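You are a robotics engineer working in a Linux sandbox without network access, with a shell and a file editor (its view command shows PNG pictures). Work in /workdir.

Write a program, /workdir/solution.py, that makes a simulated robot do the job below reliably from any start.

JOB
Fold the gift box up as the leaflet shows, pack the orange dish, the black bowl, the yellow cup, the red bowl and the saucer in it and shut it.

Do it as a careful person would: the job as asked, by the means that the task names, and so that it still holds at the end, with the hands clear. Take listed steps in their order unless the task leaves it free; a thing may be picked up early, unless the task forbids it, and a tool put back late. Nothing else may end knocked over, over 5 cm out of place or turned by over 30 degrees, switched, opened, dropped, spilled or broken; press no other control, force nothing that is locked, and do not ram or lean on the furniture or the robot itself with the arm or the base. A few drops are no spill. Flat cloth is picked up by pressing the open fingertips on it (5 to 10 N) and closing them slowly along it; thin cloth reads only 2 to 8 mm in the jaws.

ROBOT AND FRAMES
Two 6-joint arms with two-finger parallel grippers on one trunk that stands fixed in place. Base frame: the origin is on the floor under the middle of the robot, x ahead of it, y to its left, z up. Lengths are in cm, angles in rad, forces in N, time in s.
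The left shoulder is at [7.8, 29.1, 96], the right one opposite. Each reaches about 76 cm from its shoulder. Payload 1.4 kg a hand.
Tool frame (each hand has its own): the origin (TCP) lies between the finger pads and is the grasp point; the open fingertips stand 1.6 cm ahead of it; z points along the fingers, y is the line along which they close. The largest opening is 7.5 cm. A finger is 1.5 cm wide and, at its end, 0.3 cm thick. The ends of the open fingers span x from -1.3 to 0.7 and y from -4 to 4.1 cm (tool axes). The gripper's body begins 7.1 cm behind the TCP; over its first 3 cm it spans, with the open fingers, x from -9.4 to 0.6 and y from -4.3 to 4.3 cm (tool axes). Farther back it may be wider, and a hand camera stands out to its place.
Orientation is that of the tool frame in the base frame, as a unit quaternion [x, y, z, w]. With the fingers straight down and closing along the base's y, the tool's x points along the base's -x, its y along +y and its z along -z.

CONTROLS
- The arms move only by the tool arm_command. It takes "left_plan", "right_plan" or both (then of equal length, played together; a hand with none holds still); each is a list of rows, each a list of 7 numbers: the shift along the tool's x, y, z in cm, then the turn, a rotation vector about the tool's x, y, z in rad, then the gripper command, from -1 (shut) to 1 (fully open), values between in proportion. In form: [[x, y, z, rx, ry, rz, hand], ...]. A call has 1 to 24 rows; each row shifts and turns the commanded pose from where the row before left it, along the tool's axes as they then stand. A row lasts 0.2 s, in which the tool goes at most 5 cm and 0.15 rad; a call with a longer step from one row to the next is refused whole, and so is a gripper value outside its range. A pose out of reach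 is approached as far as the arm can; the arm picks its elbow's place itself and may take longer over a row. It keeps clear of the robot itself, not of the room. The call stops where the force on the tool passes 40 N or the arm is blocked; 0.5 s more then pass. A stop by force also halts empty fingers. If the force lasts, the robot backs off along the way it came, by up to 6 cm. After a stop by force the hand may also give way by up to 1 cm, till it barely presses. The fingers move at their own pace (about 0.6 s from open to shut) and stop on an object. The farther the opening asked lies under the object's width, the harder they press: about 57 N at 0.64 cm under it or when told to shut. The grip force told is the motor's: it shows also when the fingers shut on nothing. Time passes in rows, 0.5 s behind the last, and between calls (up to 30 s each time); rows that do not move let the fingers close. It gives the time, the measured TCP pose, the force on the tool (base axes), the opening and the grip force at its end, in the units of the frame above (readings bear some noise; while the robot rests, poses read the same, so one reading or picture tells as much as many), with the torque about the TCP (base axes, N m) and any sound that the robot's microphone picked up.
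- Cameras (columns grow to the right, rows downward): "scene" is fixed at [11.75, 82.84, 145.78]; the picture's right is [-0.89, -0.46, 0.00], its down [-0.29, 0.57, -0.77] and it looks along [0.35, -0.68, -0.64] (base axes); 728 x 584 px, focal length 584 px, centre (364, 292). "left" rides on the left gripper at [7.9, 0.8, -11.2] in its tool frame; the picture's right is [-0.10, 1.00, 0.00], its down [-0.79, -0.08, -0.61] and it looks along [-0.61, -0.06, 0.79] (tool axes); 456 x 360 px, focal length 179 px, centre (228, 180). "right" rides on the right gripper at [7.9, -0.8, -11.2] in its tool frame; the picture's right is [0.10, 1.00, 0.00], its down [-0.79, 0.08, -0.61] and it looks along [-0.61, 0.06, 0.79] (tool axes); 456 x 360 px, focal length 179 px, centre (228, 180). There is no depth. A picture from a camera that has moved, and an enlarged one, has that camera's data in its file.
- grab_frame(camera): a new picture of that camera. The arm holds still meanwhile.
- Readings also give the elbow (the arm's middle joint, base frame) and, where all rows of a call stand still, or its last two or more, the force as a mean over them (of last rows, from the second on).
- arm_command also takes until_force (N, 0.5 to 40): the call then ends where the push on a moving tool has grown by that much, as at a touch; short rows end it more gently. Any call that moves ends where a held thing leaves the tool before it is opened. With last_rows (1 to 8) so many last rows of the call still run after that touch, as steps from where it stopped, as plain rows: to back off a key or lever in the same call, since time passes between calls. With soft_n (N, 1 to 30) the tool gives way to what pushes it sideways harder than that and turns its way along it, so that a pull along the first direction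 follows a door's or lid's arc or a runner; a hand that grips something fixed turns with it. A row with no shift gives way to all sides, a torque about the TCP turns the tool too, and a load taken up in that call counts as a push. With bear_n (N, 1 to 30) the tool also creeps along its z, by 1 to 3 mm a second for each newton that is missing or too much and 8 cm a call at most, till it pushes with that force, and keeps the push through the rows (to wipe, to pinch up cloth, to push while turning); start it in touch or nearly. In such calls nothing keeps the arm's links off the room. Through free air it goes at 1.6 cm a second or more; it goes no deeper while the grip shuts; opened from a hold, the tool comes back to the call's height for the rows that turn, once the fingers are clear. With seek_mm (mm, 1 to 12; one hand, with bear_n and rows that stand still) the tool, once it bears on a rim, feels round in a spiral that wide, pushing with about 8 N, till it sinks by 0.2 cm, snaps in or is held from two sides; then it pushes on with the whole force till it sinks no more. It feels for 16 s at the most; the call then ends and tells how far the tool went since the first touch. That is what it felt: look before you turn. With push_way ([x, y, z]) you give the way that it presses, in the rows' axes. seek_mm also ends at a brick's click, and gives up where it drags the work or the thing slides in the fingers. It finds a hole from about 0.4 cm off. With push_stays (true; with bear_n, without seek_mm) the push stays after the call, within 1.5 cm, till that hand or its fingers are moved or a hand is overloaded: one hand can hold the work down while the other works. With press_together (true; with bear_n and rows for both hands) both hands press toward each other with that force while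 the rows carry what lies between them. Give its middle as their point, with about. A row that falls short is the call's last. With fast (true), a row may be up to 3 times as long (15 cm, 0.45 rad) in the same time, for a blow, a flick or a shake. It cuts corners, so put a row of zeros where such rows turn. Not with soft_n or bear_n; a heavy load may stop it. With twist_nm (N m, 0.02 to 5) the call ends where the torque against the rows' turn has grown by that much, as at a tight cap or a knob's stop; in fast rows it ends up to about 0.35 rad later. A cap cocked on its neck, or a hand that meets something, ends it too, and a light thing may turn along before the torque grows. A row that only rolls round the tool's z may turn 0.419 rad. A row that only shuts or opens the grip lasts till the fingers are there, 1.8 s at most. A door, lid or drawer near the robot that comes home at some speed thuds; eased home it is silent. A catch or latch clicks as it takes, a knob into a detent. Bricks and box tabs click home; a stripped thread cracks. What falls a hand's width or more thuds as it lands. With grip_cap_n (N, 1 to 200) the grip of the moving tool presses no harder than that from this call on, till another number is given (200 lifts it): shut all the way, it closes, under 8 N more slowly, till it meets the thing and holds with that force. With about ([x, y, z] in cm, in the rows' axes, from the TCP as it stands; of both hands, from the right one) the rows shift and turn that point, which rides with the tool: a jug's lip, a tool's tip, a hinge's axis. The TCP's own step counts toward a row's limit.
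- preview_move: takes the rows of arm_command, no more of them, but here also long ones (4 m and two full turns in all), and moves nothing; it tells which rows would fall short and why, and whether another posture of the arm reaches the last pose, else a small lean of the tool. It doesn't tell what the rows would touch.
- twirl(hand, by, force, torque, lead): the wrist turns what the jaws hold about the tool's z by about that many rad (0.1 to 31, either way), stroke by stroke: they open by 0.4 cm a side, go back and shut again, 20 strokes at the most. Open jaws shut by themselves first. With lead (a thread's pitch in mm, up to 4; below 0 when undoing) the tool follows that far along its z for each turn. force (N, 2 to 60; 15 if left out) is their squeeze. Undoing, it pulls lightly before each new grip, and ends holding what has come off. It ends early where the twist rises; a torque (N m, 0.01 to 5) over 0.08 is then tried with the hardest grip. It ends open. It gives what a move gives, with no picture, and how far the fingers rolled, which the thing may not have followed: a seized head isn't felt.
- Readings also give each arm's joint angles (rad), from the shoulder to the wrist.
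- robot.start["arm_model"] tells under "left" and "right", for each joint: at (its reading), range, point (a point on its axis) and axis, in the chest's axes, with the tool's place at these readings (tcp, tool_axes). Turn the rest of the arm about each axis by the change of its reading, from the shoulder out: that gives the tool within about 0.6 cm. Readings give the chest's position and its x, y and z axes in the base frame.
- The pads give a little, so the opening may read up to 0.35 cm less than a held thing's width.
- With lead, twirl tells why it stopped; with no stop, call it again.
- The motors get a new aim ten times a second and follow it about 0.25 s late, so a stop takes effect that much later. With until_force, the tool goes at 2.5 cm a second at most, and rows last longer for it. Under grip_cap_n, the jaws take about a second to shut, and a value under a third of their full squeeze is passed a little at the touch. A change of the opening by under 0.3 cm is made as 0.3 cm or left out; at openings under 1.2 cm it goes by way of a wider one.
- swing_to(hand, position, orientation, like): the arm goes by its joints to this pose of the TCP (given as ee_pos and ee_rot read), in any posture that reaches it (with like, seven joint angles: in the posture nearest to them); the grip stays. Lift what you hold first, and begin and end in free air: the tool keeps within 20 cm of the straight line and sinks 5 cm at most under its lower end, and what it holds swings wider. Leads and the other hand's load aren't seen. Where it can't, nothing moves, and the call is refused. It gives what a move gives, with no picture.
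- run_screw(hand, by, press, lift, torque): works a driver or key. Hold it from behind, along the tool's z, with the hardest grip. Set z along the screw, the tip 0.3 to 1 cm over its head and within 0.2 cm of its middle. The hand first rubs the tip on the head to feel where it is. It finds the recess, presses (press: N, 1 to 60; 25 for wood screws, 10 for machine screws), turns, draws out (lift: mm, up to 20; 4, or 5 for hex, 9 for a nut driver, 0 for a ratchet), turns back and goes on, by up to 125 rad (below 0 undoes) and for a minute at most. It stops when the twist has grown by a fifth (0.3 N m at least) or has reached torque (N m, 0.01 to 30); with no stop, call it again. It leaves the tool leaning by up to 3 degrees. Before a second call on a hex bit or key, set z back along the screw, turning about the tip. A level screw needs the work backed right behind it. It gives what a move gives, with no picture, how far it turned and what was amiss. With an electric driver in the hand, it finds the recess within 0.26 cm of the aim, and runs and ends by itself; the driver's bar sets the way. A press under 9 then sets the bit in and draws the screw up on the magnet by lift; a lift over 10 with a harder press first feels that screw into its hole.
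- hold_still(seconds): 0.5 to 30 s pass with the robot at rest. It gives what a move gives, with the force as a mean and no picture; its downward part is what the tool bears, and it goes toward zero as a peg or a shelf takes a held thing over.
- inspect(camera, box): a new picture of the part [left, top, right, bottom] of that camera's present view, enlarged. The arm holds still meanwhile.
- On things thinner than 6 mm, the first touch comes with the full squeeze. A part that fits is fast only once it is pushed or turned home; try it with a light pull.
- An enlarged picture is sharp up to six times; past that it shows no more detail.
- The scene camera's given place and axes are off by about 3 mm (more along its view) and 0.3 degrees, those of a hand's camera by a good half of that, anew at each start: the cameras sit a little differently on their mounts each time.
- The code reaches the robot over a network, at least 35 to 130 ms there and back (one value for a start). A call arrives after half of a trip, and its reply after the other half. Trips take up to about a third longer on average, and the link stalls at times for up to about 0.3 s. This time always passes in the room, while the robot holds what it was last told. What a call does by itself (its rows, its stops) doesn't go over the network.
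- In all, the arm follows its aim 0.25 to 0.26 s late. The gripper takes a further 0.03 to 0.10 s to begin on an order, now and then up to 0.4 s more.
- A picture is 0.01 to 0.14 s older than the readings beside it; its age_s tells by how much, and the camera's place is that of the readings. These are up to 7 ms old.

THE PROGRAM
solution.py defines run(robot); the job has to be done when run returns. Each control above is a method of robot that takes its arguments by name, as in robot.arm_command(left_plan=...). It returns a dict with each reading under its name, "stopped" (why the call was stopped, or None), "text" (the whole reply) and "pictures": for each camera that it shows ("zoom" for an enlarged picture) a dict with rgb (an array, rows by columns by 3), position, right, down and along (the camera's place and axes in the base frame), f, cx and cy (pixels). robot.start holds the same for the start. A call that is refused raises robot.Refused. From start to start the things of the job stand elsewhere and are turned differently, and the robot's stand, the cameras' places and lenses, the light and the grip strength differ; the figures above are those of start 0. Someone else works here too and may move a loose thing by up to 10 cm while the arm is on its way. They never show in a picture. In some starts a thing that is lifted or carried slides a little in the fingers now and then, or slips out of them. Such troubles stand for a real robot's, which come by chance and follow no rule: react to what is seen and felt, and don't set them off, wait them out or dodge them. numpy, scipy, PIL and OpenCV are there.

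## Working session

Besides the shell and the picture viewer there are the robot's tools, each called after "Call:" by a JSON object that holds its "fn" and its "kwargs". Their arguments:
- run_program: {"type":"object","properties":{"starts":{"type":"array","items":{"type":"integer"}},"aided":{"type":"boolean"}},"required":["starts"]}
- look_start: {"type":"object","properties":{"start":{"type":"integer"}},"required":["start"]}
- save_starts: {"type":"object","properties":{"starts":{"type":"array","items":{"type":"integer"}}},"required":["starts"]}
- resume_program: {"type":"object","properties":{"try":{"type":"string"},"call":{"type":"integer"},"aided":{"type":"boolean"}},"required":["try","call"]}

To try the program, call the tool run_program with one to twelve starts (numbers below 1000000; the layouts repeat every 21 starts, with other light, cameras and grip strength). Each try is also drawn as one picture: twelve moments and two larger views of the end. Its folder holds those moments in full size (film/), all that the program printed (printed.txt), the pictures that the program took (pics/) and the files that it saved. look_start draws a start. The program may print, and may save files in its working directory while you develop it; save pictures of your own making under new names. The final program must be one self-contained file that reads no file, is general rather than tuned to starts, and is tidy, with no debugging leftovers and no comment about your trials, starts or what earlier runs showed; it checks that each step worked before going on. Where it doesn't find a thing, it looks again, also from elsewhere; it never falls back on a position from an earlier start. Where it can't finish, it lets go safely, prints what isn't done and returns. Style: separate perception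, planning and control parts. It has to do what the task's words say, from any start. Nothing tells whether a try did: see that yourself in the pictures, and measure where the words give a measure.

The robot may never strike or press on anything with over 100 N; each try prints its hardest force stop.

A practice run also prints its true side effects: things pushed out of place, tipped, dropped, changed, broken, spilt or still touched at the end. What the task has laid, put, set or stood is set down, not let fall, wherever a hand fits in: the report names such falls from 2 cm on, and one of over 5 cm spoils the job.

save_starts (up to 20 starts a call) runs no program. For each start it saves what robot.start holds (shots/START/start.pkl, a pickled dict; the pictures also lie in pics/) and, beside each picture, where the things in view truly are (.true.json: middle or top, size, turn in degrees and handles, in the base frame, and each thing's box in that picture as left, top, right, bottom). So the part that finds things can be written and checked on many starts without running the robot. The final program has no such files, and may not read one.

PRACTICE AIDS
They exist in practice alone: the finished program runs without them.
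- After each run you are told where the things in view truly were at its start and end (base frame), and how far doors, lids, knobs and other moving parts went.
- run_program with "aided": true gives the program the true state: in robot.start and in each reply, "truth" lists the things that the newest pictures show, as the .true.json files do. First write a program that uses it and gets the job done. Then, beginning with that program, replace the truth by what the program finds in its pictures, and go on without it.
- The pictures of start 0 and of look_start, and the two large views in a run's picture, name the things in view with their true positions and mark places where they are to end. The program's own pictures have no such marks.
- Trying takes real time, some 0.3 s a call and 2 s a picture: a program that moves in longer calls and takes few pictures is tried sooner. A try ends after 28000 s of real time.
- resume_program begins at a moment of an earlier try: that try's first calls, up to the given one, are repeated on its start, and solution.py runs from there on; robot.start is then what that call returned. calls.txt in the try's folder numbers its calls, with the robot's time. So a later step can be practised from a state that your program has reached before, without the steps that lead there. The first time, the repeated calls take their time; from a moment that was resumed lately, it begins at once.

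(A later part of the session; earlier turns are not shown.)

```bash
cd /workdir; cat dev/d.sh; show(){ awk -v a="$2" -v b="$3" '/^## /{p=($2>=a && $2<=b)} p' runs/080_start$1/detail.txt | cut -c1-230; }; show 35 369 369; echo; show 28 370 370
```

```text
#!/bin/bash
# usage: d.sh run start from to
cd /workdir; awk -v a=$3 -v b=$4 '{n=$1+0; if($1=="##") n=$2+0; if(n>0||$1=="##") on=(n>=a&&n<=b); if(on) print}' runs/$(printf %03d $1)_start$2/detail.txt | sed -E 's/ +/ /g; s/\[ /[/g; s/\.( |\])/\1/g' | cut -c1-${W:-170}
## 369 Tuck iw r(0.0,1.0,0.0) ((0, 17), array([0., 0., 0.]), np.float64(3.141592653589793))
 371 look hand sh0.95/175/3 37,-0,0(e0.2) fw 32/33 wt 57±4/56 iw 15±3/12 ns 81 fs 76
   373 l at [ 0.2 16.9  0.3] goal [ 0.  17.   0.3] drot [ 0. -0. -0.] F [ -0.  -0. -18.] o 0.0 40.0  2.7 0.04 W21
 375 look hand sh0.88/197/1 37,-0,0(e0.2) fw 33/33 wt 56±4/56 iw 15/12 ns 81 fs 76
  376 RESYNC r [ 30. -43.  52.  18.  12.   7.]
   377 r at [ 0.1 -5.9  6. ] goal [ 0.  -5.8  5.4] drot [ 1. -0. -0.] F [ 0.  4. -5.] o 4.17 2.4  2.5 0.05 W7
   377 l at [ 0.1 17.   0.3] goal [ 0.  17.   0.3] drot [-0. -0. -0.] F [  0.  -1. -15.] o 0.0 40.2  1.4 0.03 W14
   378 r at [ 0.1 -5.7  5.9] goal [ 0.  -5.8  4.7] drot [ 1. -0. -0.] F [ 0.  4. -6.] o 4.17 3.2  3.0 0.07 W9
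   378 l at [ 0.2 16.9  0.3] goal [ 0.  17.   0.3] drot [ 0. -0. -0.] F [ -0.  -1. -18.] o 0.0 39.8  2.3 0.03 W18
   379 r at [ 0.1 -5.5  5.7] goal [ 0.  -5.8  4.2] drot [ 2.  0. -0.] F [ 1.  4. -7.] o 4.21 3.9  3.2 0.07 W8
   379 l at [ 0.1 17.   0.3] goal [ 0.  17.   0.3] drot [0. 0. 0.] F [ -0.  -2. -17.] o 0.0 40.4  1.5 0.03 W14
   380 r at [ 0.2 -5.5  5.2] goal [ 0.  -5.5  2.8] drot [ 3.  1. -0.] F [  1.   9. -16.] o 3.71 3.1  4.0 0.10 W16
   380 l at [ 0.1 17.   0.3] goal [ 0.  17.   0.3] drot [-0. -0.  0.] F [ -0.  -1. -17.] o 0.0 39.6  1.4 0.03 W14
   381 r at [ 0.2 -5.5  5.2] goal [ 0.  -5.5  1.9] drot [ 3.  1. -0.] F [  1.  10. -17.] o 3.71 3.0  4.8 0.10 W21
   381 l at [ 0.2 17.   0.3] goal [ 0.  17.   0.3] drot [-0. -0.  0.] F [ -0.  -2. -17.] o 0.0 40.3  1.4 0.02 W15
   382 r at [ 0.2 -5.5  5.2] goal [ 0.  -5.5  1. ] drot [ 3.  2. -0.] F [  2.  11. -19.] o 3.71 3.7  5.5 0.10 W26
   382 l at [ 0.1 17.   0.3] goal [ 0.  17.   0.3] drot [ 0. -0. -0.] F [ -0.  -1. -17.] o 0.0 40.1  1.5 0.02 W14
   383 r at [ 0.2 -5.8  5. ] goal [ 0.  -5.9 -0.2] drot [ 5.  2. -1.] F [  1.  12. -28.] o 3.43 20.9  6.2 0.14 W30
   383 l at [ 0.2 16.9  0.3] goal [ 0.  17.   0.3] drot [-0. -0. -0.] F [ -0.  -1. -16.] o 0.0 40.6  1.4 0.01 W14
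   384 r at [ 0.2 -5.8  5. ] goal [ 0.  -5.9 -0.2] drot [ 5.  2. -1.] F [  1.  12. -28.] o 3.43 20.1  6.4 0.13 W29
   384 l at [ 0.2 16.9  0.3] goal [ 0.  17.   0.3] drot [-0. -1. -0.] F [ -0.  -1. -16.] o 0.0 40.3  2.6 0.04 W17
   385 r at [ 0.2 -5.8  5. ] goal [ 0.  -5.9 -0.2] drot [ 5.  2. -1.] F [  1.  12. -28.] o 3.43 20.0  6.4 0.13 W30
   385 l at [ 0.2 16.9  0.3] goal [ 0.  17.   0.3] drot [-0. -1. -0.] F [ -0.  -1. -16.] o 0.0 39.9  2.6 0.04 W17
   386 r at [ 0.2 -6.1  4.9] goal [ 0.  -6.6 -0.8] drot [ 5.  2. -0.] F [  1.   8. -32.] o 3.2 41.8  6.9 0.14 W31
   386 l at [ 0.2 17.   0.3] goal [ 0.  17.   0.3] drot [ 0. -0. -0.] F [ -0.  -1. -18.] o 0.0 40.7  2.7 0.04 W19
   387 r at [ 0.1 -6.3  5. ] goal [ 0.  -6.6 -0.8] drot [ 4.  2. -0.] F [  1.   8. -31.] o 2.73 30.8  7.1 0.12 W32
   387 l at [ 0.2 17.   0.3] goal [ 0.  17.   0.3] drot [ 0. -0. -0.] F [ -0.  -1. -17.] o 0.0 39.7  1.4 0.02 W13
   388 r at [ 0.  -6.4  4.9] goal [ 0.  -6.6 -0.8] drot [ 4.  2. -0.] F [  1.   8. -31.] o 2.69 28.3  7.0 0.11 W31
   388 l at [ 0.2 17.   0.3] goal [ 0.  17.   0.3] drot [ 0. -0.  0.] F [ -0.  -1. -17.] o 0.0 40.4  1.5 0.01 W13
   389 r at [-0.1 -7.5  4.6] goal [ 0.  -7.8 -1.1] drot [3. 2. 0.] F [  1.   4. -33.] o 1.76 41.3  7.3 0.12 W31
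   389 l at [ 0.2 17.   0.3] goal [ 0.  17.   0.3] drot [ 0. -0. -0.] F [ -0.   0. -16.] o 0.0 40.6  1.5 0.01 W15
   390 r at [-0.  -7.5  4.8] goal [ 0.  -7.8 -1.1] drot [ 3.  1. -0.] F [  1.   4. -32.] o 1.64 35.8  7.5 0.12 W32
   390 l at [ 0.2 16.9  0.3] goal [ 0.  17.   0.3] drot [ 0. -1. -0.] F [  0.   0. -15.] o 0.0 40.3  1.6 0.03 W12
   391 r at [-0.  -7.5  4.5] goal [ 0.  -7.8 -1.1] drot [2. 1. 0.] F [  1.   4. -31.] o 1.48 30.2  7.2 0.11 W31
   391 l at [ 0.2 16.9  0.3] goal [ 0.  17.   0.3] drot [ 0. -0. -0.] F [ -0.   0. -18.] o 0.0 40.0  2.5 0.04 W17
   392 r at [-0.1 -7.7  4.5] goal [ 0.  -7.8 -1.1] drot [2. 1. 0.] F [  1.   4. -31.] o 1.21 51.9  7.2 0.11 W33
   392 l at [ 0.2 17.1  0.2] goal [ 0.  17.   0.3] drot [ 0. -1.  0.] F [ -0.  -0. -15.] o 0.0 39.8  1.5 0.02 W14
   393 r at [ 0.2 -6.5  0.8] goal [ 0.  -6.4  1. ] drot [ 0. -1. -0.] F [-0. -0. -2.] o 2.5 0.4  2.5 0.07 W2
   393 l at [ 0.2 17.1  0.3] goal [ 0.  17.   0.3] drot [0. 0. 0.] F [ -0.  -0. -19.] o 0.0 40.3  2.4 0.04 W18
   394 r at [ 0.1 -6.6  0.6] goal [ 0.  -6.4  1. ] drot [-0. -0. -0.] F [-0. -0. -3.] o 2.5 0.1  2.5 0.07 W2
   394 l at [ 0.1 17.   0.3] goal [ 0.  17.   0.3] drot [ 0. -0. -0.] F [ -0.   0. -18.] o 0.0 39.9  1.5 0.02 W14
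   395 STOP row 10 (right hand): the held thing left the tool; 
   396 r at [-2.  -7.3  1.4] goal [ 0.  -7.8  1. ] drot [-1.  1.  2.] F [ 3. -1. 12.] o 0.86 51.9  0.7 0.02 W5
   396 l at [ 0.4 16.9  0.4] goal [ 0.  17.   0.3] drot [ 0. -1.  1.] F [ -0.   0. -15.] o 0.0 40.4  2.8 0.04 W17
   397 r at [-2.  -7.4  1.3] goal [ 0.  -7.8  1. ] drot [-1.  1.  2.] F [ 3. -1. 12.] o 0.82 51.8  0.2 0.01 W5
   398 r at [-2.1 -6.9  3.2] goal [ 0.  -7.8  2.8] drot [0. 1. 2.] F [ 4. -2. 12.] o 2.18 0.6  1.0 0.02 W4
   398 l at [ 0.5 17.   0.4] goal [ 0.  17.   0.3] drot [ 0. -1.  1.] F [ -0.   0. -17.] o 0.0 40.2  3.0 0.06 W14
   399 r at [-2.2 -7.4  3.2] goal [ 0.  -7.8  2.8] drot [-1.  1.  2.] F [ 4. -1. 11.] o 1.01 7.0  0.4 0.02 W5
   399 l at [ 0.4 17.   0.3] goal [ 0.  17.   0.3] drot [ 0. -1.  1.] F [ -0.   0. -17.] o 0.0 39.8  1.8 0.02 W9
   400 r at [-2.  -7.5  0.6] goal [ 0.  -7.8  0.9] drot [-2.  1.  2.] F [ 3. -1.  4.] o 0.9 9.4  2.3 0.05 W8
   400 l at [ 0.4 17.   0.3] goal [ 0.  17.   0.3] drot [ 0. -1.  1.] F [ -0.   0. -17.] o 0.0 40.5  1.8 0.02 W9
   401 r at [-2.1 -7.   3.2] goal [ 0.  -7.8  2.8] drot [-0.  1.  2.] F [ 4. -2. 11.] o 2.22 0.6  1.0 0.01 W3
   401 l at [ 0.4 17.   0.3] goal [ 0.  17.   0.3] drot [ 0. -1.  1.] F [ -0.   0. -17.] o 0.0 39.8  1.8 0.02 W10
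   402 r at [-2.1 -7.2  2.9] goal [ 0.  -7.8  2.8] drot [-2.  1.  2.] F [ 3. -1. 13.] o 0.94 25.5  0.4 0.01 W3
   402 l at [ 0.4 17.   0.3] goal [ 0.  17.   0.3] drot [ 0. -1.  1.] F [ -0.   0. -16.] o 0.0 39.8  1.8 0.03 W10
   403 r at [-2.3 -7.6  0.8] goal [ 0.  -7.8  0.9] drot [-2.  1.  2.] F [ 4. -2.  2.] o 0.9 22.9  3.3 0.06 W14
   403 l at [ 0.4 16.9  0.3] goal [ 0.  17.   0.3] drot [ 0. -1.  1.] F [ -0.   0. -16.] o 0.0 40.5  1.7 0.03 W10
   404 r at [-2.1 -7.   3.3] goal [ 0.  -7.8  2.8] drot [-0.  1.  2.] F [ 4. -2. 10.] o 2.26 0.3  0.9 0.01 W3
   404 l at [ 0.3 16.9  0.3] goal [ 0.  17.   0.3] drot [ 0. -1.  1.] F [ -0.   0. -16.] o 0.0 40.2  1.7 0.03 W9
   405 r at [-2.1 -7.4  2.9] goal [ 0.  -7.8  2.8] drot [-2.  1.  2.] F [ 3. -1. 12.] o 0.86 35.2  0.3 0.00 W3
   405 l at [ 0.3 16.9  0.3] goal [ 0.  17.   0.3] drot [ 0. -1.  1.] F [ -0.   0. -17.] o 0.0 40.0  1.7 0.03 W9
   406 r at [-2.2 -7.5  1.8] goal [ 0.  -7.8  0.9] drot [-2.  1.  1.] F [ 3. -1. -9.] o 0.86 35.1  5.5 0.09 W24
   406 l at [ 0.4 16.9  0.3] goal [ 0.  17.   0.3] drot [ 0. -1.  1.] F [ -0.   0. -16.] o 0.0 40.6  2.9 0.06 W15
   407 r at [-2.1 -7.1  3.2] goal [ 0.  -7.8  2.8] drot [-0.  1.  2.] F [ 4. -2. 12.] o 2.22 0.8  1.0 0.01 W4
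   407 l at [ 0.3 16.9  0.3] goal [ 0.  17.   0.3] drot [ 0. -1.  1.] F [ -0.   0. -16.] o 0.0 39.5  2.9 0.06 W15
   408 r at [-2.2 -7.5  9.3] goal [ 0.  -7.8  8.8] drot [-2.  1.  2.] F [ 3. -1. 11.] o 2.65 0.0  0.8 0.01 W3
   408 l at [ 0.3 16.9  0.3] goal [ 0.  17.   0.3] drot [ 0. -1.  1.] F [ -0.   0. -16.] o 0.0 39.8  2.9 0.06 W16
 410 look hand sh0.92/152/34 35,0,1(e0.5) fw 50/52 wt 48±5/24 iw 54±2/78 ns 81 fs 76
369 Tuck iw r(0.0,1.0,0.0) 102s 35,0,1(e0.5) fw 50/52 wt 48±5/24 iw 54±2/78  

## 370 Tuck iw r(0.0,1.0,0.2) ((0, 17), array([0., 0., 0.]), np.float64(3.141592653589793))
 372 look hand sh0.92/171/1 46,4,19(e0.6) fw 24/26 wt 55±6/57 iw 12±8/12 fs 82
   374 l at [ 0.  17.2  0.1] goal [ 0.  17.   0.3] drot [0. 0. 0.] F [ -0.  -0. -16.] o 0.0 46.4  3.7 0.06 W16
 376 look hand sh0.94/152/2 46,3,19(e0.6) fw 25/26 wt 57±4/57 iw 15/12 fs 82
   380 r at [-0.3 -6.1  5.7] goal [ 0.  -5.9  5.5] drot [-0.  0.  0.] F [ 1.  4. -4.] o 4.14 2.1  2.7 0.04 W7
   380 l at [-0.1 17.1  0. ] goal [-0.  17.   0.3] drot [ 0. -0. -0.] F [  0.  -1. -14.] o 0.0 45.4  2.1 0.01 W11
   381 r at [-0.2 -5.5  5.1] goal [-0.  -5.5  4.1] drot [ 0.  1. -0.] F [ 1.  4. -7.] o 3.7 4.7  3.4 0.05 W10
   381 l at [-0.1 17.1  0. ] goal [-0.  17.   0.3] drot [ 0. -0. -0.] F [  0.  -1. -14.] o 0.0 45.6  1.9 0.01 W11
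   382 r at [-0.2 -5.3  5. ] goal [-0.  -5.5  3.4] drot [0. 1. 0.] F [ 2.  4. -8.] o 3.7 5.0  4.1 0.05 W12
   382 l at [-0.1 17.1  0. ] goal [-0.  17.   0.3] drot [ 0. -0. -0.] F [  0.  -1. -14.] o 0.0 46.2  1.9 0.01 W11
   383 r at [-0.2 -5.3  4.9] goal [-0.  -5.5  2.8] drot [1. 0. 0.] F [ 2.  4. -9.] o 3.74 6.0  4.5 0.05 W14
   383 l at [-0.1 17.1  0. ] goal [-0.  17.   0.3] drot [ 0. -0. -0.] F [  0.  -1. -14.] o 0.0 45.8  1.9 0.01 W10
   384 r at [-0.2 -5.6  4.8] goal [-0.  -5.9  1.3] drot [ 4.  0. -0.] F [  4.   5. -17.] o 3.51 28.7  5.7 0.10 W17
   384 l at [-0.1 17.1  0. ] goal [-0.  17.   0.3] drot [ 0. -0. -0.] F [  0.  -1. -14.] o 0.0 46.4  1.9 0.02 W10
   385 r at [-0.3 -5.6  4.7] goal [-0.  -5.9 -0.1] drot [ 4.  0. -0.] F [  5.   6. -19.] o 3.48 26.4  7.1 0.09 W23
   385 l at [-0.1 17.1  0. ] goal [-0.  17.   0.3] drot [ 0. -0. -0.] F [  0.  -1. -14.] o 0.0 46.1  1.9 0.02 W10
   386 r at [-0.3 -5.7  4.7] goal [-0.  -5.9 -0.1] drot [ 4.  0. -0.] F [  5.   5. -19.] o 3.4 22.7  7.1 0.09 W23
   386 l at [-0.1 17.1  0. ] goal [-0.  17.   0.3] drot [ 0. -0. -0.] F [  0.  -1. -14.] o 0.0 45.9  1.9 0.02 W9
   387 STOP row 8 (right hand): the force on the tool passed it
      r dev [-2.   0.3 -7.4] 7.7 0.14 W3 8 12
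      l dev [-0.1  0.3 -2.1] 2.1 0.02 W1 8 12
  ! tuck the inner wall: stopped in row 8 (right hand): the force on the tool passed its limit at 40 N (the readings are from after the stop); the commanded pose is now the measured one
370 Tuck iw r(0.0,1.0,0.2) 36s 46,3,19(e0.4) fw 25/88 wt 57±4/53 iw 15/67 nfe 87/104  
   388 STOP row 9 (right hand): the held thing left the tool; t
 391 look hand sh0.93/162/6 46,5,18(e0.5) fw 51/52 wt 68±10/58 iw 26±3/38 fs 82
 392 look scene sh0.91/173/4 46,5,18(e0.4) fw 52/52 wt 66±9/58 iw 30/38 fs 83
```

```bash
cd /workdir; cat dev/dbg.py
```

```text
import pickle, traceback, base64, time, json, zlib, sys, types
np.set_printoptions(precision=2, suppress=True, linewidth=200)
LOG=open('log.txt','w'); DET=open('detail.txt','w')
def det(*a): print(*a,file=DET,flush=True)
def log(*a): print(*a,file=LOG,flush=True); det(*a)
D=math.degrees; RAD=math.radians
def overlay(box,view):
    z=2 if view.rgb.shape[1]<500 else 1.25
    im=cv2.resize(view.rgb,None,fx=z,fy=z,interpolation=cv2.INTER_CUBIC).copy()
    index,points,across,miss,w=match_rims(box,view,3)
    for p,m,ww in zip(view.project(points)[0],miss,w):
        cv2.circle(im,tuple(((p+.5)*z*4).astype(int).tolist()),5,(0,255,0) if ww>.2 and abs(m)<1.5*(1 if z==2 else 2) else (255,0,0),-1,cv2.LINE_AA,2)
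    return im
class Spy:
    def __init__(s,robot,n): s.r=robot; s.n=n; s.start=robot.start; s.Refused=robot.Refused; s.truth={}; s.fresh={}; s.t=0; s.upd(robot.start)
    def upd(s,r):
        if r.get('truth'):
            s.fresh={t['name']:t for t in r['truth']}; s.truth.update(s.fresh)
        s.t=r.get('t',s.t)
    def __getattr__(s,name):
        def f(**k):
            s.n+=1
            r=getattr(s.r,name)(**k); s.upd(r)
            if r.get('stopped'): (det if 'left the tool' in r['stopped'] else log)('  ',s.n,'STOP',r['stopped'][11:62])
            for l in r['text'].split('\n'):
                if any(w in l for w in('click','heard','short','thud')) and name!='preview_move': log('  ',s.n,'TXT',l.replace('out of reach, approached as far as the arm can','SHORT')[:130])
            return r
        return f
def tname(n): return 'gift box '+n.replace('near','left').replace('far','right').replace('wing','lid wing').replace('flap','lid flap')
def short(n): return 'Fw' if n=='far wing' else ''.join(w[0] for w in n.split()) if ' ' in n else n
def state_line(rig,names=None,truth=None):
    b=rig.box; T=truth or rig.robot.fresh; t=T.get('gift box'); out=[]
    for n in NAMES[1:]:
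        now=T.get(tname(n),{}).get('now'); a=D(b.angles[n])
        if (names is None and abs(a)>3 and not 83<a<93) or n in (names or ()) or (now is not None and abs(now-a)>(5 if names is None else 7) and n not in('wall top','inner wall')):
            out.append(f"{short(n)} {a:.0f}"+(f"±{D(rig.belief.spread(n)):.0f}" if rig.belief.spread(n)>.04 else '')+(f"/{now:.0f}" if now is not None else ''))
    return f"{b.x:.0f},{b.y:.0f},{D(b.yaw):.0f}"+(f"(e{math.hypot(t['centre'][0]-b.x,t['centre'][1]-b.y):.1f})"+(f" tilt{t['tilt']}" if t['tilt']>2 else '') if t else '')+' '+' '.join(out)
def show(rig,hand,goal):
    a=rig.arms[hand]; b=rig.box; at=goal.at
    det(f"   {rig.robot.n} {hand[0]} at",b.local(a.point(at)).round(1),'goal',b.local(goal.point).round(1),'drot',np.degrees(b.rot.T@rotvec_of(a.pose()[1]@goal.rot.T)).round(),'F',(b.rot.T@a.load(at)).round(),'o',a.opening,a.squeeze,rig.devs[hand].split(']')[1])
def freeze(job):
    r=job.rig.robot; job.rig.robot=None; pic=job.rig.scene_picture; job.rig.scene_picture={**pic,'rgb':np.zeros_like(pic['rgb'])}
    try: return pickle.dumps((r.n,r.truth,job))
    finally: job.rig.robot=r; job.rig.scene_picture=pic
_m=sys.modules.setdefault('sol',types.ModuleType('sol'))
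for _k,_v in list(globals().items()):
    if isinstance(_v,type) and _v.__module__==Job.__module__: setattr(_m,_k,_v)
for _k,_v in vars(_m).items():
    if isinstance(_v,type): _v.__module__='sol'
def mark(job,tag=''):
    open(f's{job.rig.robot.n}.pkl','wb').write(zlib.compress(freeze(job)))
    if tag: log('MARK',job.rig.robot.n,tag)
def tfold(rig,n): return RAD(rig.robot.truth[tname(n)]['now'])
_update=Belief.update
def update(self,view,*a,**k):
    rig=JOB.rig; before=(self.mean.copy(),self.cov.copy()); ok=_update(self,view,*a,**k); f=self.last_fit
    d={k:v for k,v in vars(view).items() if k not in('log','rgb')}
    open(f'v{rig.robot.n:04d}.pkl','wb').write(zlib.compress(pickle.dumps((before,d,cv2.imencode('.png',view.rgb)[1],rig.robot.fresh,self.mean,self.locked,self.contents))))
    det(f" {rig.robot.n} {'look' if ok else 'NOFIT'} {'scene' if view.rgb.shape[1]>500 else 'hand'} sh{f.share:.2f}/{f.matched}/{f.surprise:.0f}",state_line(rig))
    if not ok: NOFIT.append(rig.robot.n)
    cv2.imwrite(f'o{rig.robot.n:04d}.jpg',overlay(rig.box,view)[...,::-1],[1,85])
    return ok
NOFIT=[]
Belief.update=update
_spot=Packing.spot_dish
def spot(self,hand,name,around,half):
    view=self.rig.view(hand); score,centre=self.room.sighting(view,colour_kinds(view),DISHES[name],around,(half,half)); centre=vec(*centre); t=self.rig.robot.fresh.get(name)
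    det(f' {self.rig.robot.n} spot {name} {score:.2f}',centre.round(1),t and (t['centre'],t.get('tilt')))
    im=cv2.resize(view.rgb,None,fx=2,fy=2,interpolation=cv2.INTER_CUBIC)
    for p in view.project(centre+DISHES[name].points)[0]: cv2.circle(im,tuple(((p+.5)*8).astype(int).tolist()),5,(0,255,0),-1,cv2.LINE_AA,2)
    cv2.imwrite(f'o{self.rig.robot.n:04d}.jpg',im[...,::-1],[1,85])
    return centre if score>0.2+0.02*half else None
Packing.spot_dish=spot
_move=Rig.move
def move(self,goals,speed=10.0,free=False,**k):
    _move(self,goals,speed,free,**k)
    if not free:
        for h in goals: show(self,h,goals[h][-1])
Rig.move=move
_play=Rig.play
def play(self,plans,**k):
    n0=self.robot.n; ends={h:self.arms[h].aim_pose for h in plans}
    def dev(h,pose): a=self.arms[h]; return f"{h[0]} dev {(pose[0]-a.read_pose[0]).round(1)} {np.linalg.norm(pose[0]-a.read_pose[0]):.1f} {np.linalg.norm(rotvec_of(pose[1]@a.read_pose[1].T)):.2f} W{np.linalg.norm(a.wrench[:3]):.0f}"
    try: _play(self,plans,**k)
    except Setback as e:
        if 'stopped in row' in str(e) and 'left the' not in str(e):
            row=int(str(e).split()[3])+24*(self.robot.n-n0-1)
            for h,rows in plans.items():
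                t,R=ends[h]
                for r in rows[row:][::-1]: R=R@turn(r[3:6]).T; t=t-R@vec(*r[:3])
                log('     ',dev(h,(t,R)),row,len(rows))
        raise
    self.devs={h:dev(h,ends[h]) for h in plans}
Rig.play=play
def print(*a,**k):
    import builtins
    builtins.print(*a,**k) if k else (det if 'stopped in' in str(a[0]) else log)('  !',*a)
_carry_out=Job.carry_out
def carry_out(self,task):
    r=self.rig.robot; mark(self); w=task.way; n,t=r.n,r.t; NOFIT.clear()
    head=f"{n} {type(task).__name__} {short(task.name)} {w.hand[0]}({','.join(f'{x:.1f}' for x in w.style if np.ndim(x)==0)})"
    det('##',head,task.holder and task.holder.style)
    try: _carry_out(self,task)
    finally:
        extra=''
        if task.name in DISHES:
            c=self.room.dishes.get(task.name); T=r.truth.get(task.name)
            extra=f" at {None if c is None else self.box.local(c).round(1)} want {np.round(w.style[0][:2],1)}"+(f" true {self.box.local(T['centre']).round(1)} tilt {T.get('tilt')}" if T else '')
        if isinstance(task,(Drag,Slide)): extra=f"want {(task.path[-1]*vec(1,1,57.3)).round()} yaw/{r.fresh.get('gift box',{}).get('yaw')}"
        names=FRONT if isinstance(task,(Raise,Break,Seat)) else ['back wall','lid'] if isinstance(task,(Lift,Push,Press)) else [task.name]
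        log(head,f'{r.t-t:.0f}s',state_line(self.rig,names),extra,f'nofit{sorted(set(NOFIT))}' if NOFIT else '')
Job.carry_out=carry_out
def peek(job,tag,hand,names=('front wall','wall top','inner wall'),cams=('scene',)):
    f={}
    for c in (*cams,hand): job.rig.call('grab_frame',camera=c); f.update(job.rig.robot.fresh)
    a=job.arms[hand]; b=job.box; t=f.get('gift box',{})
    log(f"  {job.rig.robot.n} t{job.rig.robot.t:.0f} {tag}",' '.join(f"{short(n)} {f[tname(n)]['now']:.0f}" for n in names if tname(n) in f),t.get('centre'),t.get('yaw'),t.get('tilt'),f"S{a.squeeze:.0f} o{a.opening:.2f}",b.local(a.point(a.goal.at)).round(1),b.local(a.goal.point).round(1),(b.rot.T@a.load(a.goal.at)).round())
def main(job): job.work()
def run(robot):
    global JOB
    t0=time.time()
    try:
        if STATE:
            n,truth,JOB=pickle.loads(zlib.decompress(base64.b64decode(STATE))); JOB.rig.robot=Spy(robot,n); JOB.rig.robot.truth=truth
        else:
            JOB=Job(Spy(robot,0)); JOB.survey(); log('begin',state_line(JOB.rig),list(JOB.room.dishes))
        main(JOB)
    except Exception: log(traceback.format_exc()[-500:])
    log(f'end {JOB.rig.robot.n} t{JOB.rig.robot.t:.0f} wall {time.time()-t0:.0f}')
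_learn=Arm.learn_sag
def learn(self):
    lag=self.aim-self.q-JOINT_SLACK*self.heading
    if abs(lag).max()>0.04: det(f'  {JOB.rig.robot.n} RESYNC' if abs(lag).max()>=0.05 else f'  {JOB.rig.robot.n} bigsag',self.hand[0],(lag*1000).round())
    _learn(self)
Arm.learn_sag=learn
```

```bash
cd /workdir; cat dev/mk.sh; grep -n "PANELS\|SIDE_LIMIT" src/b_models.py | head -20; sed -n '/^class Panel/,/^class Box/p' src/b_models.py; cat tmp/x12.py; cat dev/vb.py | head -30
```

```text
#!/bin/bash
# usage: mk.sh body.py [run call]
cd /workdir
cat src/[a-y]_*.py dev/dbg.py > solution.py
if [ -n "$2" ]; then echo "STATE='$(base64 -w0 runs/$(printf %03d $2)_*$4/s$3.pkl)'" >> solution.py; else echo "STATE=None" >> solution.py; fi
cat $1 >> solution.py
python3 -m py_compile solution.py
184:SIDE_LIMIT = 142 * DEG          # the sides fold no farther
231:PANELS = blank_panels()
232:NAMES = list(PANELS)
248:    return PANELS[name].strength * min(1.0, (angle - rest) / (rest / CREASE_KEEPS + CREASE_YIELD - rest))
292:            panel = PANELS[name]
300:        panel = PANELS[name]
317:    for k, panel in enumerate(PANELS.values()):
class Panel:
    def __init__(self, name, parent, hinge, outward, outline):
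        self.name, self.parent = name, parent
        self.hinge = vec(*hinge, 0)
        self.outward = vec(*outward, 0)
        self.axis = np.cross(self.outward, UP)
        self.outline = np.array(outline, float)
        self.length = float(((self.outline - hinge) @ outward).max())
        self.strength = CREASE_STRENGTH * np.ptp((self.outline - hinge) @ self.axis[:2])


def mirrored(half):
    return half + [(-x, y) for x, y in half[::-1]]


def blank_panels():
    """The panels of the blank as it lies flat, parents first."""
    panels = [
        Panel("floor", None, (0, 0), (0, 1), mirrored([(8.15, -8.67), (8.15, 8.66)])),
        Panel("front wall", "floor", (0, -8.67), (0, -1), mirrored([(8.33, -8.67), (8.33, -13.77)])),
        Panel("wall top", "front wall", (0, -13.77), (0, -1), mirrored([(7.9, -13.77), (7.9, -14.45)])),
        Panel("inner wall", "wall top", (0, -14.45), (0, -1),
              mirrored([(7.9, -14.45), (7.6, -19.33), (6.25, -19.33), (6.1, -19.65), (2.9, -19.65),
                        (2.75, -19.33)])),
        Panel("back wall", "floor", (0, 8.66), (0, 1), mirrored([(8.17, 8.66), (8.17, 13.74)])),
        Panel("lid", "back wall", (0, 13.74), (0, 1), mirrored([(7.7, 13.74), (7.7, 30.05)])),
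        Panel("flap", "lid", (0, 30.05), (0, 1), mirrored([(7.25, 30.05), (6.05, 34.3)])),
    ]
    for side, s in (("near", -1), ("far", 1)):
        for name, parent, hinge, outward, outline in (
                ("side", "floor", (8.15, 0), (1, 0),
                 [(8.15, -8.32), (13.27, -8.32), (13.27, 8.32), (8.15, 8.32)]),
                ("front ear", side + " side", (10.8, -8.32), (0, -1),
                 [(8.48, -8.32), (13.07, -8.32), (13.07, -12.35), (12.1, -14.3), (8.48, -14.3)]),
                ("back ear", side + " side", (10.8, 8.32), (0, 1),
                 [(8.48, 8.32), (13.07, 8.32), (13.07, 12.2), (12.1, 14.1), (8.48, 14.1)]),
                ("wing", "lid", (7.7, 22), (1, 0),
                 [(7.7, 29.38), (12.0, 27.75), (12.0, 19.1), (11.1, 17.3), (10.3, 16.05),
                  (9.44, 15.1), (8.6, 14.6), (7.7, 14.44)])):
            panels.append(Panel(f"{side} {name}", parent, (s * hinge[0], hinge[1]),
                                (s * outward[0], outward[1]), [(s * x, y) for x, y in outline]))
    return {p.name: p for p in panels}


PANELS = blank_panels()
NAMES = list(PANELS)
SLOTS = [[(s * x, y) for x, y in ((2.67, -7.8), (6.34, -7.8), (6.34, -8.25), (2.67, -8.25))]
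         for s in (-1, 1)]


def creases_of(name):
    return ["wall top", "inner wall"] if name == "inner wall" else [name]


def kept_angle(peak):
    """The angle that a panel springs back to from its farthest fold."""
    return CREASE_KEEPS * max(0.0, peak - CREASE_YIELD)


def crease_moment(name, angle, rest):
    """What it takes to hold a panel at an angle, when it lay at rest at another."""
    return PANELS[name].strength * min(1.0, (angle - rest) / (rest / CREASE_KEEPS + CREASE_YIELD - rest))


class Box:
def pk(job,tag,hand):
    f={}
    for c in(hand,'scene'):
        if not all(tname(n) in f for n in FRONT): job.rig.call('grab_frame',camera=c); f.update(job.rig.robot.fresh)
    a=job.arms[hand]; b=job.box; p=b.local(a.point(a.goal.at)); F=b.rot.T@a.load(a.goal.at)
    log(f"   {tag}",','.join(f"{f[tname(n)]['now']:.1f}" if tname(n) in f else '?' for n in FRONT),f"y{p[1]:.1f} z{p[2]:.1f} o{a.opening:.2f} S{a.squeeze:.0f} F{F[1]:.0f},{F[2]:.0f}")
    return f[tname('wall top')]['now'] if tname('wall top') in f else 0
def pw(self,task,box,holder=None):
    hand,style=task.way.hand,task.way.style
    for cap,press in ((8,10),(14,16),(20,22)):
        top=task.pinch(box,style,2.8,2.2,0)
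        self.rig.settle(hand,top,0.3,6)
        top=task.pinch(box,style,2.8,1.0,0).but(opening=0.0)
        self.insist(hand,[top],4,holder,dwell=8,grip_cap_n=cap); pk(self,f'cap{cap} shut',hand)
        low=task.pinch(box,style,0.9,1.0,press).but(opening=0.0)
        self.insist(hand,[top.but(force=-0.5*press*UP),low],3,holder,dwell=3); pk(self,'down',hand)
        path=[low.but(opening=o) for o in (1.2,1.6,2.2)]
        self.insist(hand,path+[unloaded(path[-1])],3,holder,dwell=2,grip_cap_n=200)
        if pk(self,'open',hand)>74: break
    self.insist(hand,[unloaded(path[-1]).but(8*UP)],7)
Folding.pinch_walls=pw
def main(job):
    job.planner.attempts[str(Seat())]=1
    job.step()
exec(open('/workdir/dev/off.py').read())
import re,os
def tname(n): return 'gift box '+n.replace('near','left').replace('far','right').replace('wing','lid wing').replace('flap','lid flap')
def loadv(f):
    before,d,png,T,mean,locked,contents=pickle.loads(zlib.decompress(open(f,'rb').read()))
    v=View.__new__(View); vars(v).update(d); v.rgb=cv2.imdecode(png,1); v.log=np.log(cv2.GaussianBlur(v.rgb.astype(np.float32),(0,0),0.7)+6)
    b=Belief(); b.mean,b.cov=before[0].copy(),before[1].copy(); b.locked,b.contents=locked,contents
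    return b,v,{n:T[tname(n)]['now'] for n in NAMES[1:] if tname(n) in T},mean,T
def index(d):
    """n -> (task kind, ok, line)"""
    out={};kind='';head=0
    for l in open(d+'/detail.txt'):
        if l.startswith('##'): kind=l.split()[2]; head=int(l.split()[1]); moved=False
        if re.match(r'\s+\d+ [lr] at',l): last=int(l.split()[0])
        m=re.match(r' (\d+) (look|NOFIT) (\w+)',l)
        if m: out.setdefault(int(m[1]),[kind,False,m[3],head]); out[int(m[1])][1]|=m[2]=='look'
    return out
```

```bash
cd /workdir; cat src/e_control.py
```

```text
# ======================================================================================
# Control
# ======================================================================================

class Arm:
    """One arm: turns goals into rows, allowing for its calibration, friction and softness."""

    def __init__(self, hand, belief, reply):
        self.hand, self.belief = hand, belief
        self.q = None
        self.read(reply)
        self.aim = self.q.copy()            # joint angles last commanded
        self.aim_pose = self.read_pose
        self.sag = np.zeros(6)              # lag at rest that is neither friction nor load
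        self.heading = np.zeros(6)          # the way each joint last went
        self.grip = self.opening
        self.goal = Goal(self.point(), self.pose()[1])

    def read(self, reply):
        q = np.array(reply[self.hand + "_joint angles"])[[0, 1, 3, 4, 5, 6]]
        if self.q is not None:
            self.belief.arm_moved(self.hand, q - self.q)
        self.q = q
        self.read_pose = (np.array(reply[self.hand + "_ee_pos"]),
                          Rotation.from_quat(reply[self.hand + "_ee_rot"]).as_matrix())
        self.opening = reply[self.hand + "_opening"]
        self.squeeze = reply[self.hand + "_grasp_force"]
        self.wrench = np.array([*reply[self.hand + "_wrist_force"], *reply[self.hand + "_moment"]])

    @property
    def strain(self):
        """Each joint's lag behind its command: its torque over its stiffness."""
        return self.aim - self.q - self.sag

    def twist_per_state(self):
        return self.belief.arm_twist(self.hand, self.q, self.strain)

    def pose(self):
        """The true TCP and orientation, as far as they are known."""
        twist = self.twist_per_state() @ self.belief.mean
        return self.read_pose[0] + twist[:3], turn(twist[3:]) @ self.read_pose[1]

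    def point(self, at=TIP):
        tcp, rot = self.pose()
        return tcp + rot @ at

    def load(self, at=TIP):
        """The force that the tool exerts at a point, from the joints' lag."""
        tcp, rot = self.read_pose
        per_newton = jacobian(self.hand, self.q, tcp + rot @ at)[:3].T / 100 / JOINT_STIFFNESS[:, None]
        lag = self.strain - JOINT_SLACK * self.heading
        return np.linalg.lstsq(per_newton / JOINT_SLACK[:, None], lag / JOINT_SLACK, rcond=None)[0]

    def lag_for(self, q, goal):
        tcp, rot = forward(self.hand, q)
        lag = give(self.hand, q, tcp + rot @ goal.at, goal.force, goal.moment)
        return lag / max(1.0, overreach(self.hand, q, lag))

    def posture(self):
        """The joint angles of a faultless arm that had its tool where this one truly is."""
        q = inverse(self.hand, *self.pose())
        return q if joint_margin(q) > -0.2 else self.q

    def joints_for(self, goal, guess):
        """The readings at which the tool is truly at a goal, and the lag that exerts its load."""
        q = guess
        for _ in range(3):
            lag = self.lag_for(q, goal)
            twist = self.belief.arm_twist(self.hand, q, lag) @ self.belief.mean
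            q = nearest_posture(self.hand, goal.tcp - twist[:3], turn(-twist[3:]) @ goal.rot)
            if joint_margin(q) < -0.1:
                raise Setback(f"the {self.hand} hand can't reach {np.round(goal.point)}")
        return q, self.lag_for(q, goal)

    def waypoints(self, goals, step, turn_step):
        """Goals a row apart, from where the tool is; a load sets in gently, as the tool may not be in touch yet."""
        last = self.goal.but(point=self.point(self.goal.at), rot=self.pose()[1])
        for goal in goals:
            count = None
            while count != 1:
                distance = np.linalg.norm(goal.point - last.tcp - last.rot @ goal.at)
                force_step = min(6.0, 1.2 + 0.5 * np.linalg.norm(last.force))
                count = math.ceil(max(1, distance / step, np.linalg.norm(rotvec_of(last.rot.T @ goal.rot)) / turn_step,
                                      np.linalg.norm(goal.force - last.force) / force_step) - 1e-6)
                last = last.toward(goal, 1 / count)
                yield last

    def aims(self, goals, step, turn_step):
        """Joint commands with finger openings, one a row."""
        q, lag, aims = self.q, self.lag_for(self.q, self.goal), []
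        for goal in self.waypoints(goals, step, turn_step):
            q_next, lag_next = self.joints_for(goal, q)
            self.heading = np.where(np.abs(q_next - q) > 0.0015, np.sign(q_next - q),
                                    np.where(np.abs(lag_next - lag) > 0.003, np.sign(lag_next - lag), self.heading))
            q, lag = q_next, lag_next
            if goal.opening is not None:
                self.grip = goal.opening
            aims.append((q + lag + self.sag + JOINT_SLACK * self.heading, self.grip))
        self.goal = goals[-1]
        return aims

    def rows(self, aims, limit=1):
        rows = []
        for aim, grip in aims:
            self.aim = np.clip(aim, JOINT_LOW, JOINT_HIGH)
            (tcp, rot), (tcp_next, rot_next) = self.aim_pose, forward(self.hand, self.aim)
            spin = rotvec_of(rot.T @ rot_next)
            count = math.ceil(max(1, np.linalg.norm(tcp_next - tcp) / 4.9 / limit, np.linalg.norm(spin) / 0.148 / limit))
            for i in range(count):
                shift = (rot @ turn(spin * i / count)).T @ (tcp_next - tcp) / count
                rows.append([*shift.tolist(), *(spin / count).tolist(),
                             float(np.clip(2 * grip / FULL_OPENING - 1, -1, 1))])
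            self.aim_pose = tcp_next, rot_next
        return rows

    def learn_sag(self):
        """After a move through free air, the lag that friction doesn't explain is sag; if it is far too
        much for that, the robot's commanded pose isn't where it was taken to be."""
        lag = self.aim - self.q - JOINT_SLACK * self.heading
        if np.abs(lag).max() < 0.05:
            self.sag = lag
        else:
            self.aim = self.aim - lag + self.sag
            self.aim_pose = forward(self.hand, self.aim)

    def infer_command(self):
        """The robot has not taken the rows as given; the motors' torque tells where its command is."""
        self.aim = self.q + self.sag - give(self.hand, self.q, self.read_pose[0], self.wrench[:3], 100 * self.wrench[3:])
        self.aim_pose = forward(self.hand, self.aim)
        self.goal = Goal(self.point(), self.pose()[1], force=self.load())

    def forget_command(self):
        """The robot has set its commanded pose to the measured one."""
        self.aim, self.aim_pose = self.q.copy(), self.read_pose
        self.heading = np.zeros(6)
        self.goal = Goal(self.point(), self.pose()[1])


class Rig:
    """Both arms and the cameras."""

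    def __init__(self, robot):
        self.robot = robot
        self.belief = Belief()
        self.arms = {hand: Arm(hand, self.belief, robot.start) for hand in HANDS}
        self.scene_picture = robot.start["pictures"]["scene"]
        self.clicks = 0

    @property
    def box(self):
        return self.belief.box

    def call(self, name, **arguments):
        try:
            reply = getattr(self.robot, name)(**arguments)
        except self.robot.Refused as refusal:
            for arm in self.arms.values():
                arm.infer_command()
            raise Setback(f"a call was refused: {refusal}") from refusal
        if "left_joint angles" in reply:
            for arm in self.arms.values():
                arm.read(reply)
        self.clicks += reply["text"].partition("heard:")[2].partition("\n")[0].count("click")
        if self.clicks >= 2 and not self.belief.locked:
            self.belief.lock()
        return reply

    def play(self, plans, **options):
        """Sends rows, which have to be played to their end."""
        length = max(len(rows) for rows in plans.values())
        for rows in plans.values():
            rows += [[0.0] * 6 + rows[-1][6:]] * (length - len(rows))
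        for first in range(0, length, 24):
            reply = self.call("arm_command", **options,
                              **{hand + "_plan": rows[first:first + 24] for hand, rows in plans.items()})
            if reply["stopped"]:
                for hand in plans:
                    self.arms[hand].forget_command()
                raise Setback(reply["stopped"])
            if "out of reach" in reply["text"]:
                for hand in plans:
                    self.arms[hand].infer_command()
                raise Setback("a move fell short")

    def move(self, goals, speed=10.0, free=False, dwell=0, **options):
        """Takes hands through lists of goals at about that many cm a second."""
        plans = {}
        for hand, path in goals.items():
            arm = self.arms[hand]
            aims = arm.aims(path, speed * 0.2, min(0.13, speed * 0.025))
            plans[hand] = arm.rows(aims + aims[-1:] * dwell)
        self.play(plans, **options)
        if free:
            for hand in goals:
                self.arms[hand].learn_sag()

    def settle(self, hand, goal, tolerance=0.25, speed=10.0):
        """Moves through free air and corrects until the tool is at the goal."""
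        arm = self.arms[hand]
        for _ in range(3):
            self.move({hand: [goal]}, speed, free=True)
            if (np.linalg.norm(arm.point(goal.at) - goal.point) < tolerance
                    and np.linalg.norm(rotvec_of(arm.pose()[1].T @ goal.rot)) < tolerance / 10):
                break

    def view(self, camera, picture=None):
        """A picture with its camera corrected and the robot's own parts masked."""
        if picture is None:
            picture = self.call("grab_frame", camera=camera)["pictures"][camera]
        if camera == "scene":
            matrix = np.zeros((6, len(self.belief.mean)))
            matrix[:, Belief.SCENE] = np.eye(6)
            view = View(picture, np.array(picture["position"], float), matrix)
        else:
            view = View(picture, self.arms[camera].read_pose[0], self.arms[camera].twist_per_state())
        view.correct(self.belief.mean)
        for hand, arm in self.arms.items():
            tcp, rot = arm.pose()
            hulls = [hull @ rot.T + tcp for hull in hand_hulls(arm.opening)]
            if hand == camera:
                hulls = hulls[:-2]
            else:
                hulls += link_hulls(hand, arm.q)
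            for hull in hulls:
                view.hide(hull, 0.15 if hand == camera else 0.5)
        return view

    def scene_close_up(self, centre, radius):
        """An enlarged view from the scene camera."""
        whole = self.view("scene", self.scene_picture)
        pixel, depth = whole.project(centre)
        height, width = whole.hidden.shape
        half = min(radius * whole.f / depth / height * 2, 1.0) * vec(width, height) / 2
        pixel = np.clip(pixel, half, vec(width, height) - half)
        window = [int(v) for v in (*(pixel - half), *(pixel + half))]
        return self.view("scene", self.call("inspect", camera="scene", box=window)["pictures"]["zoom"])
```

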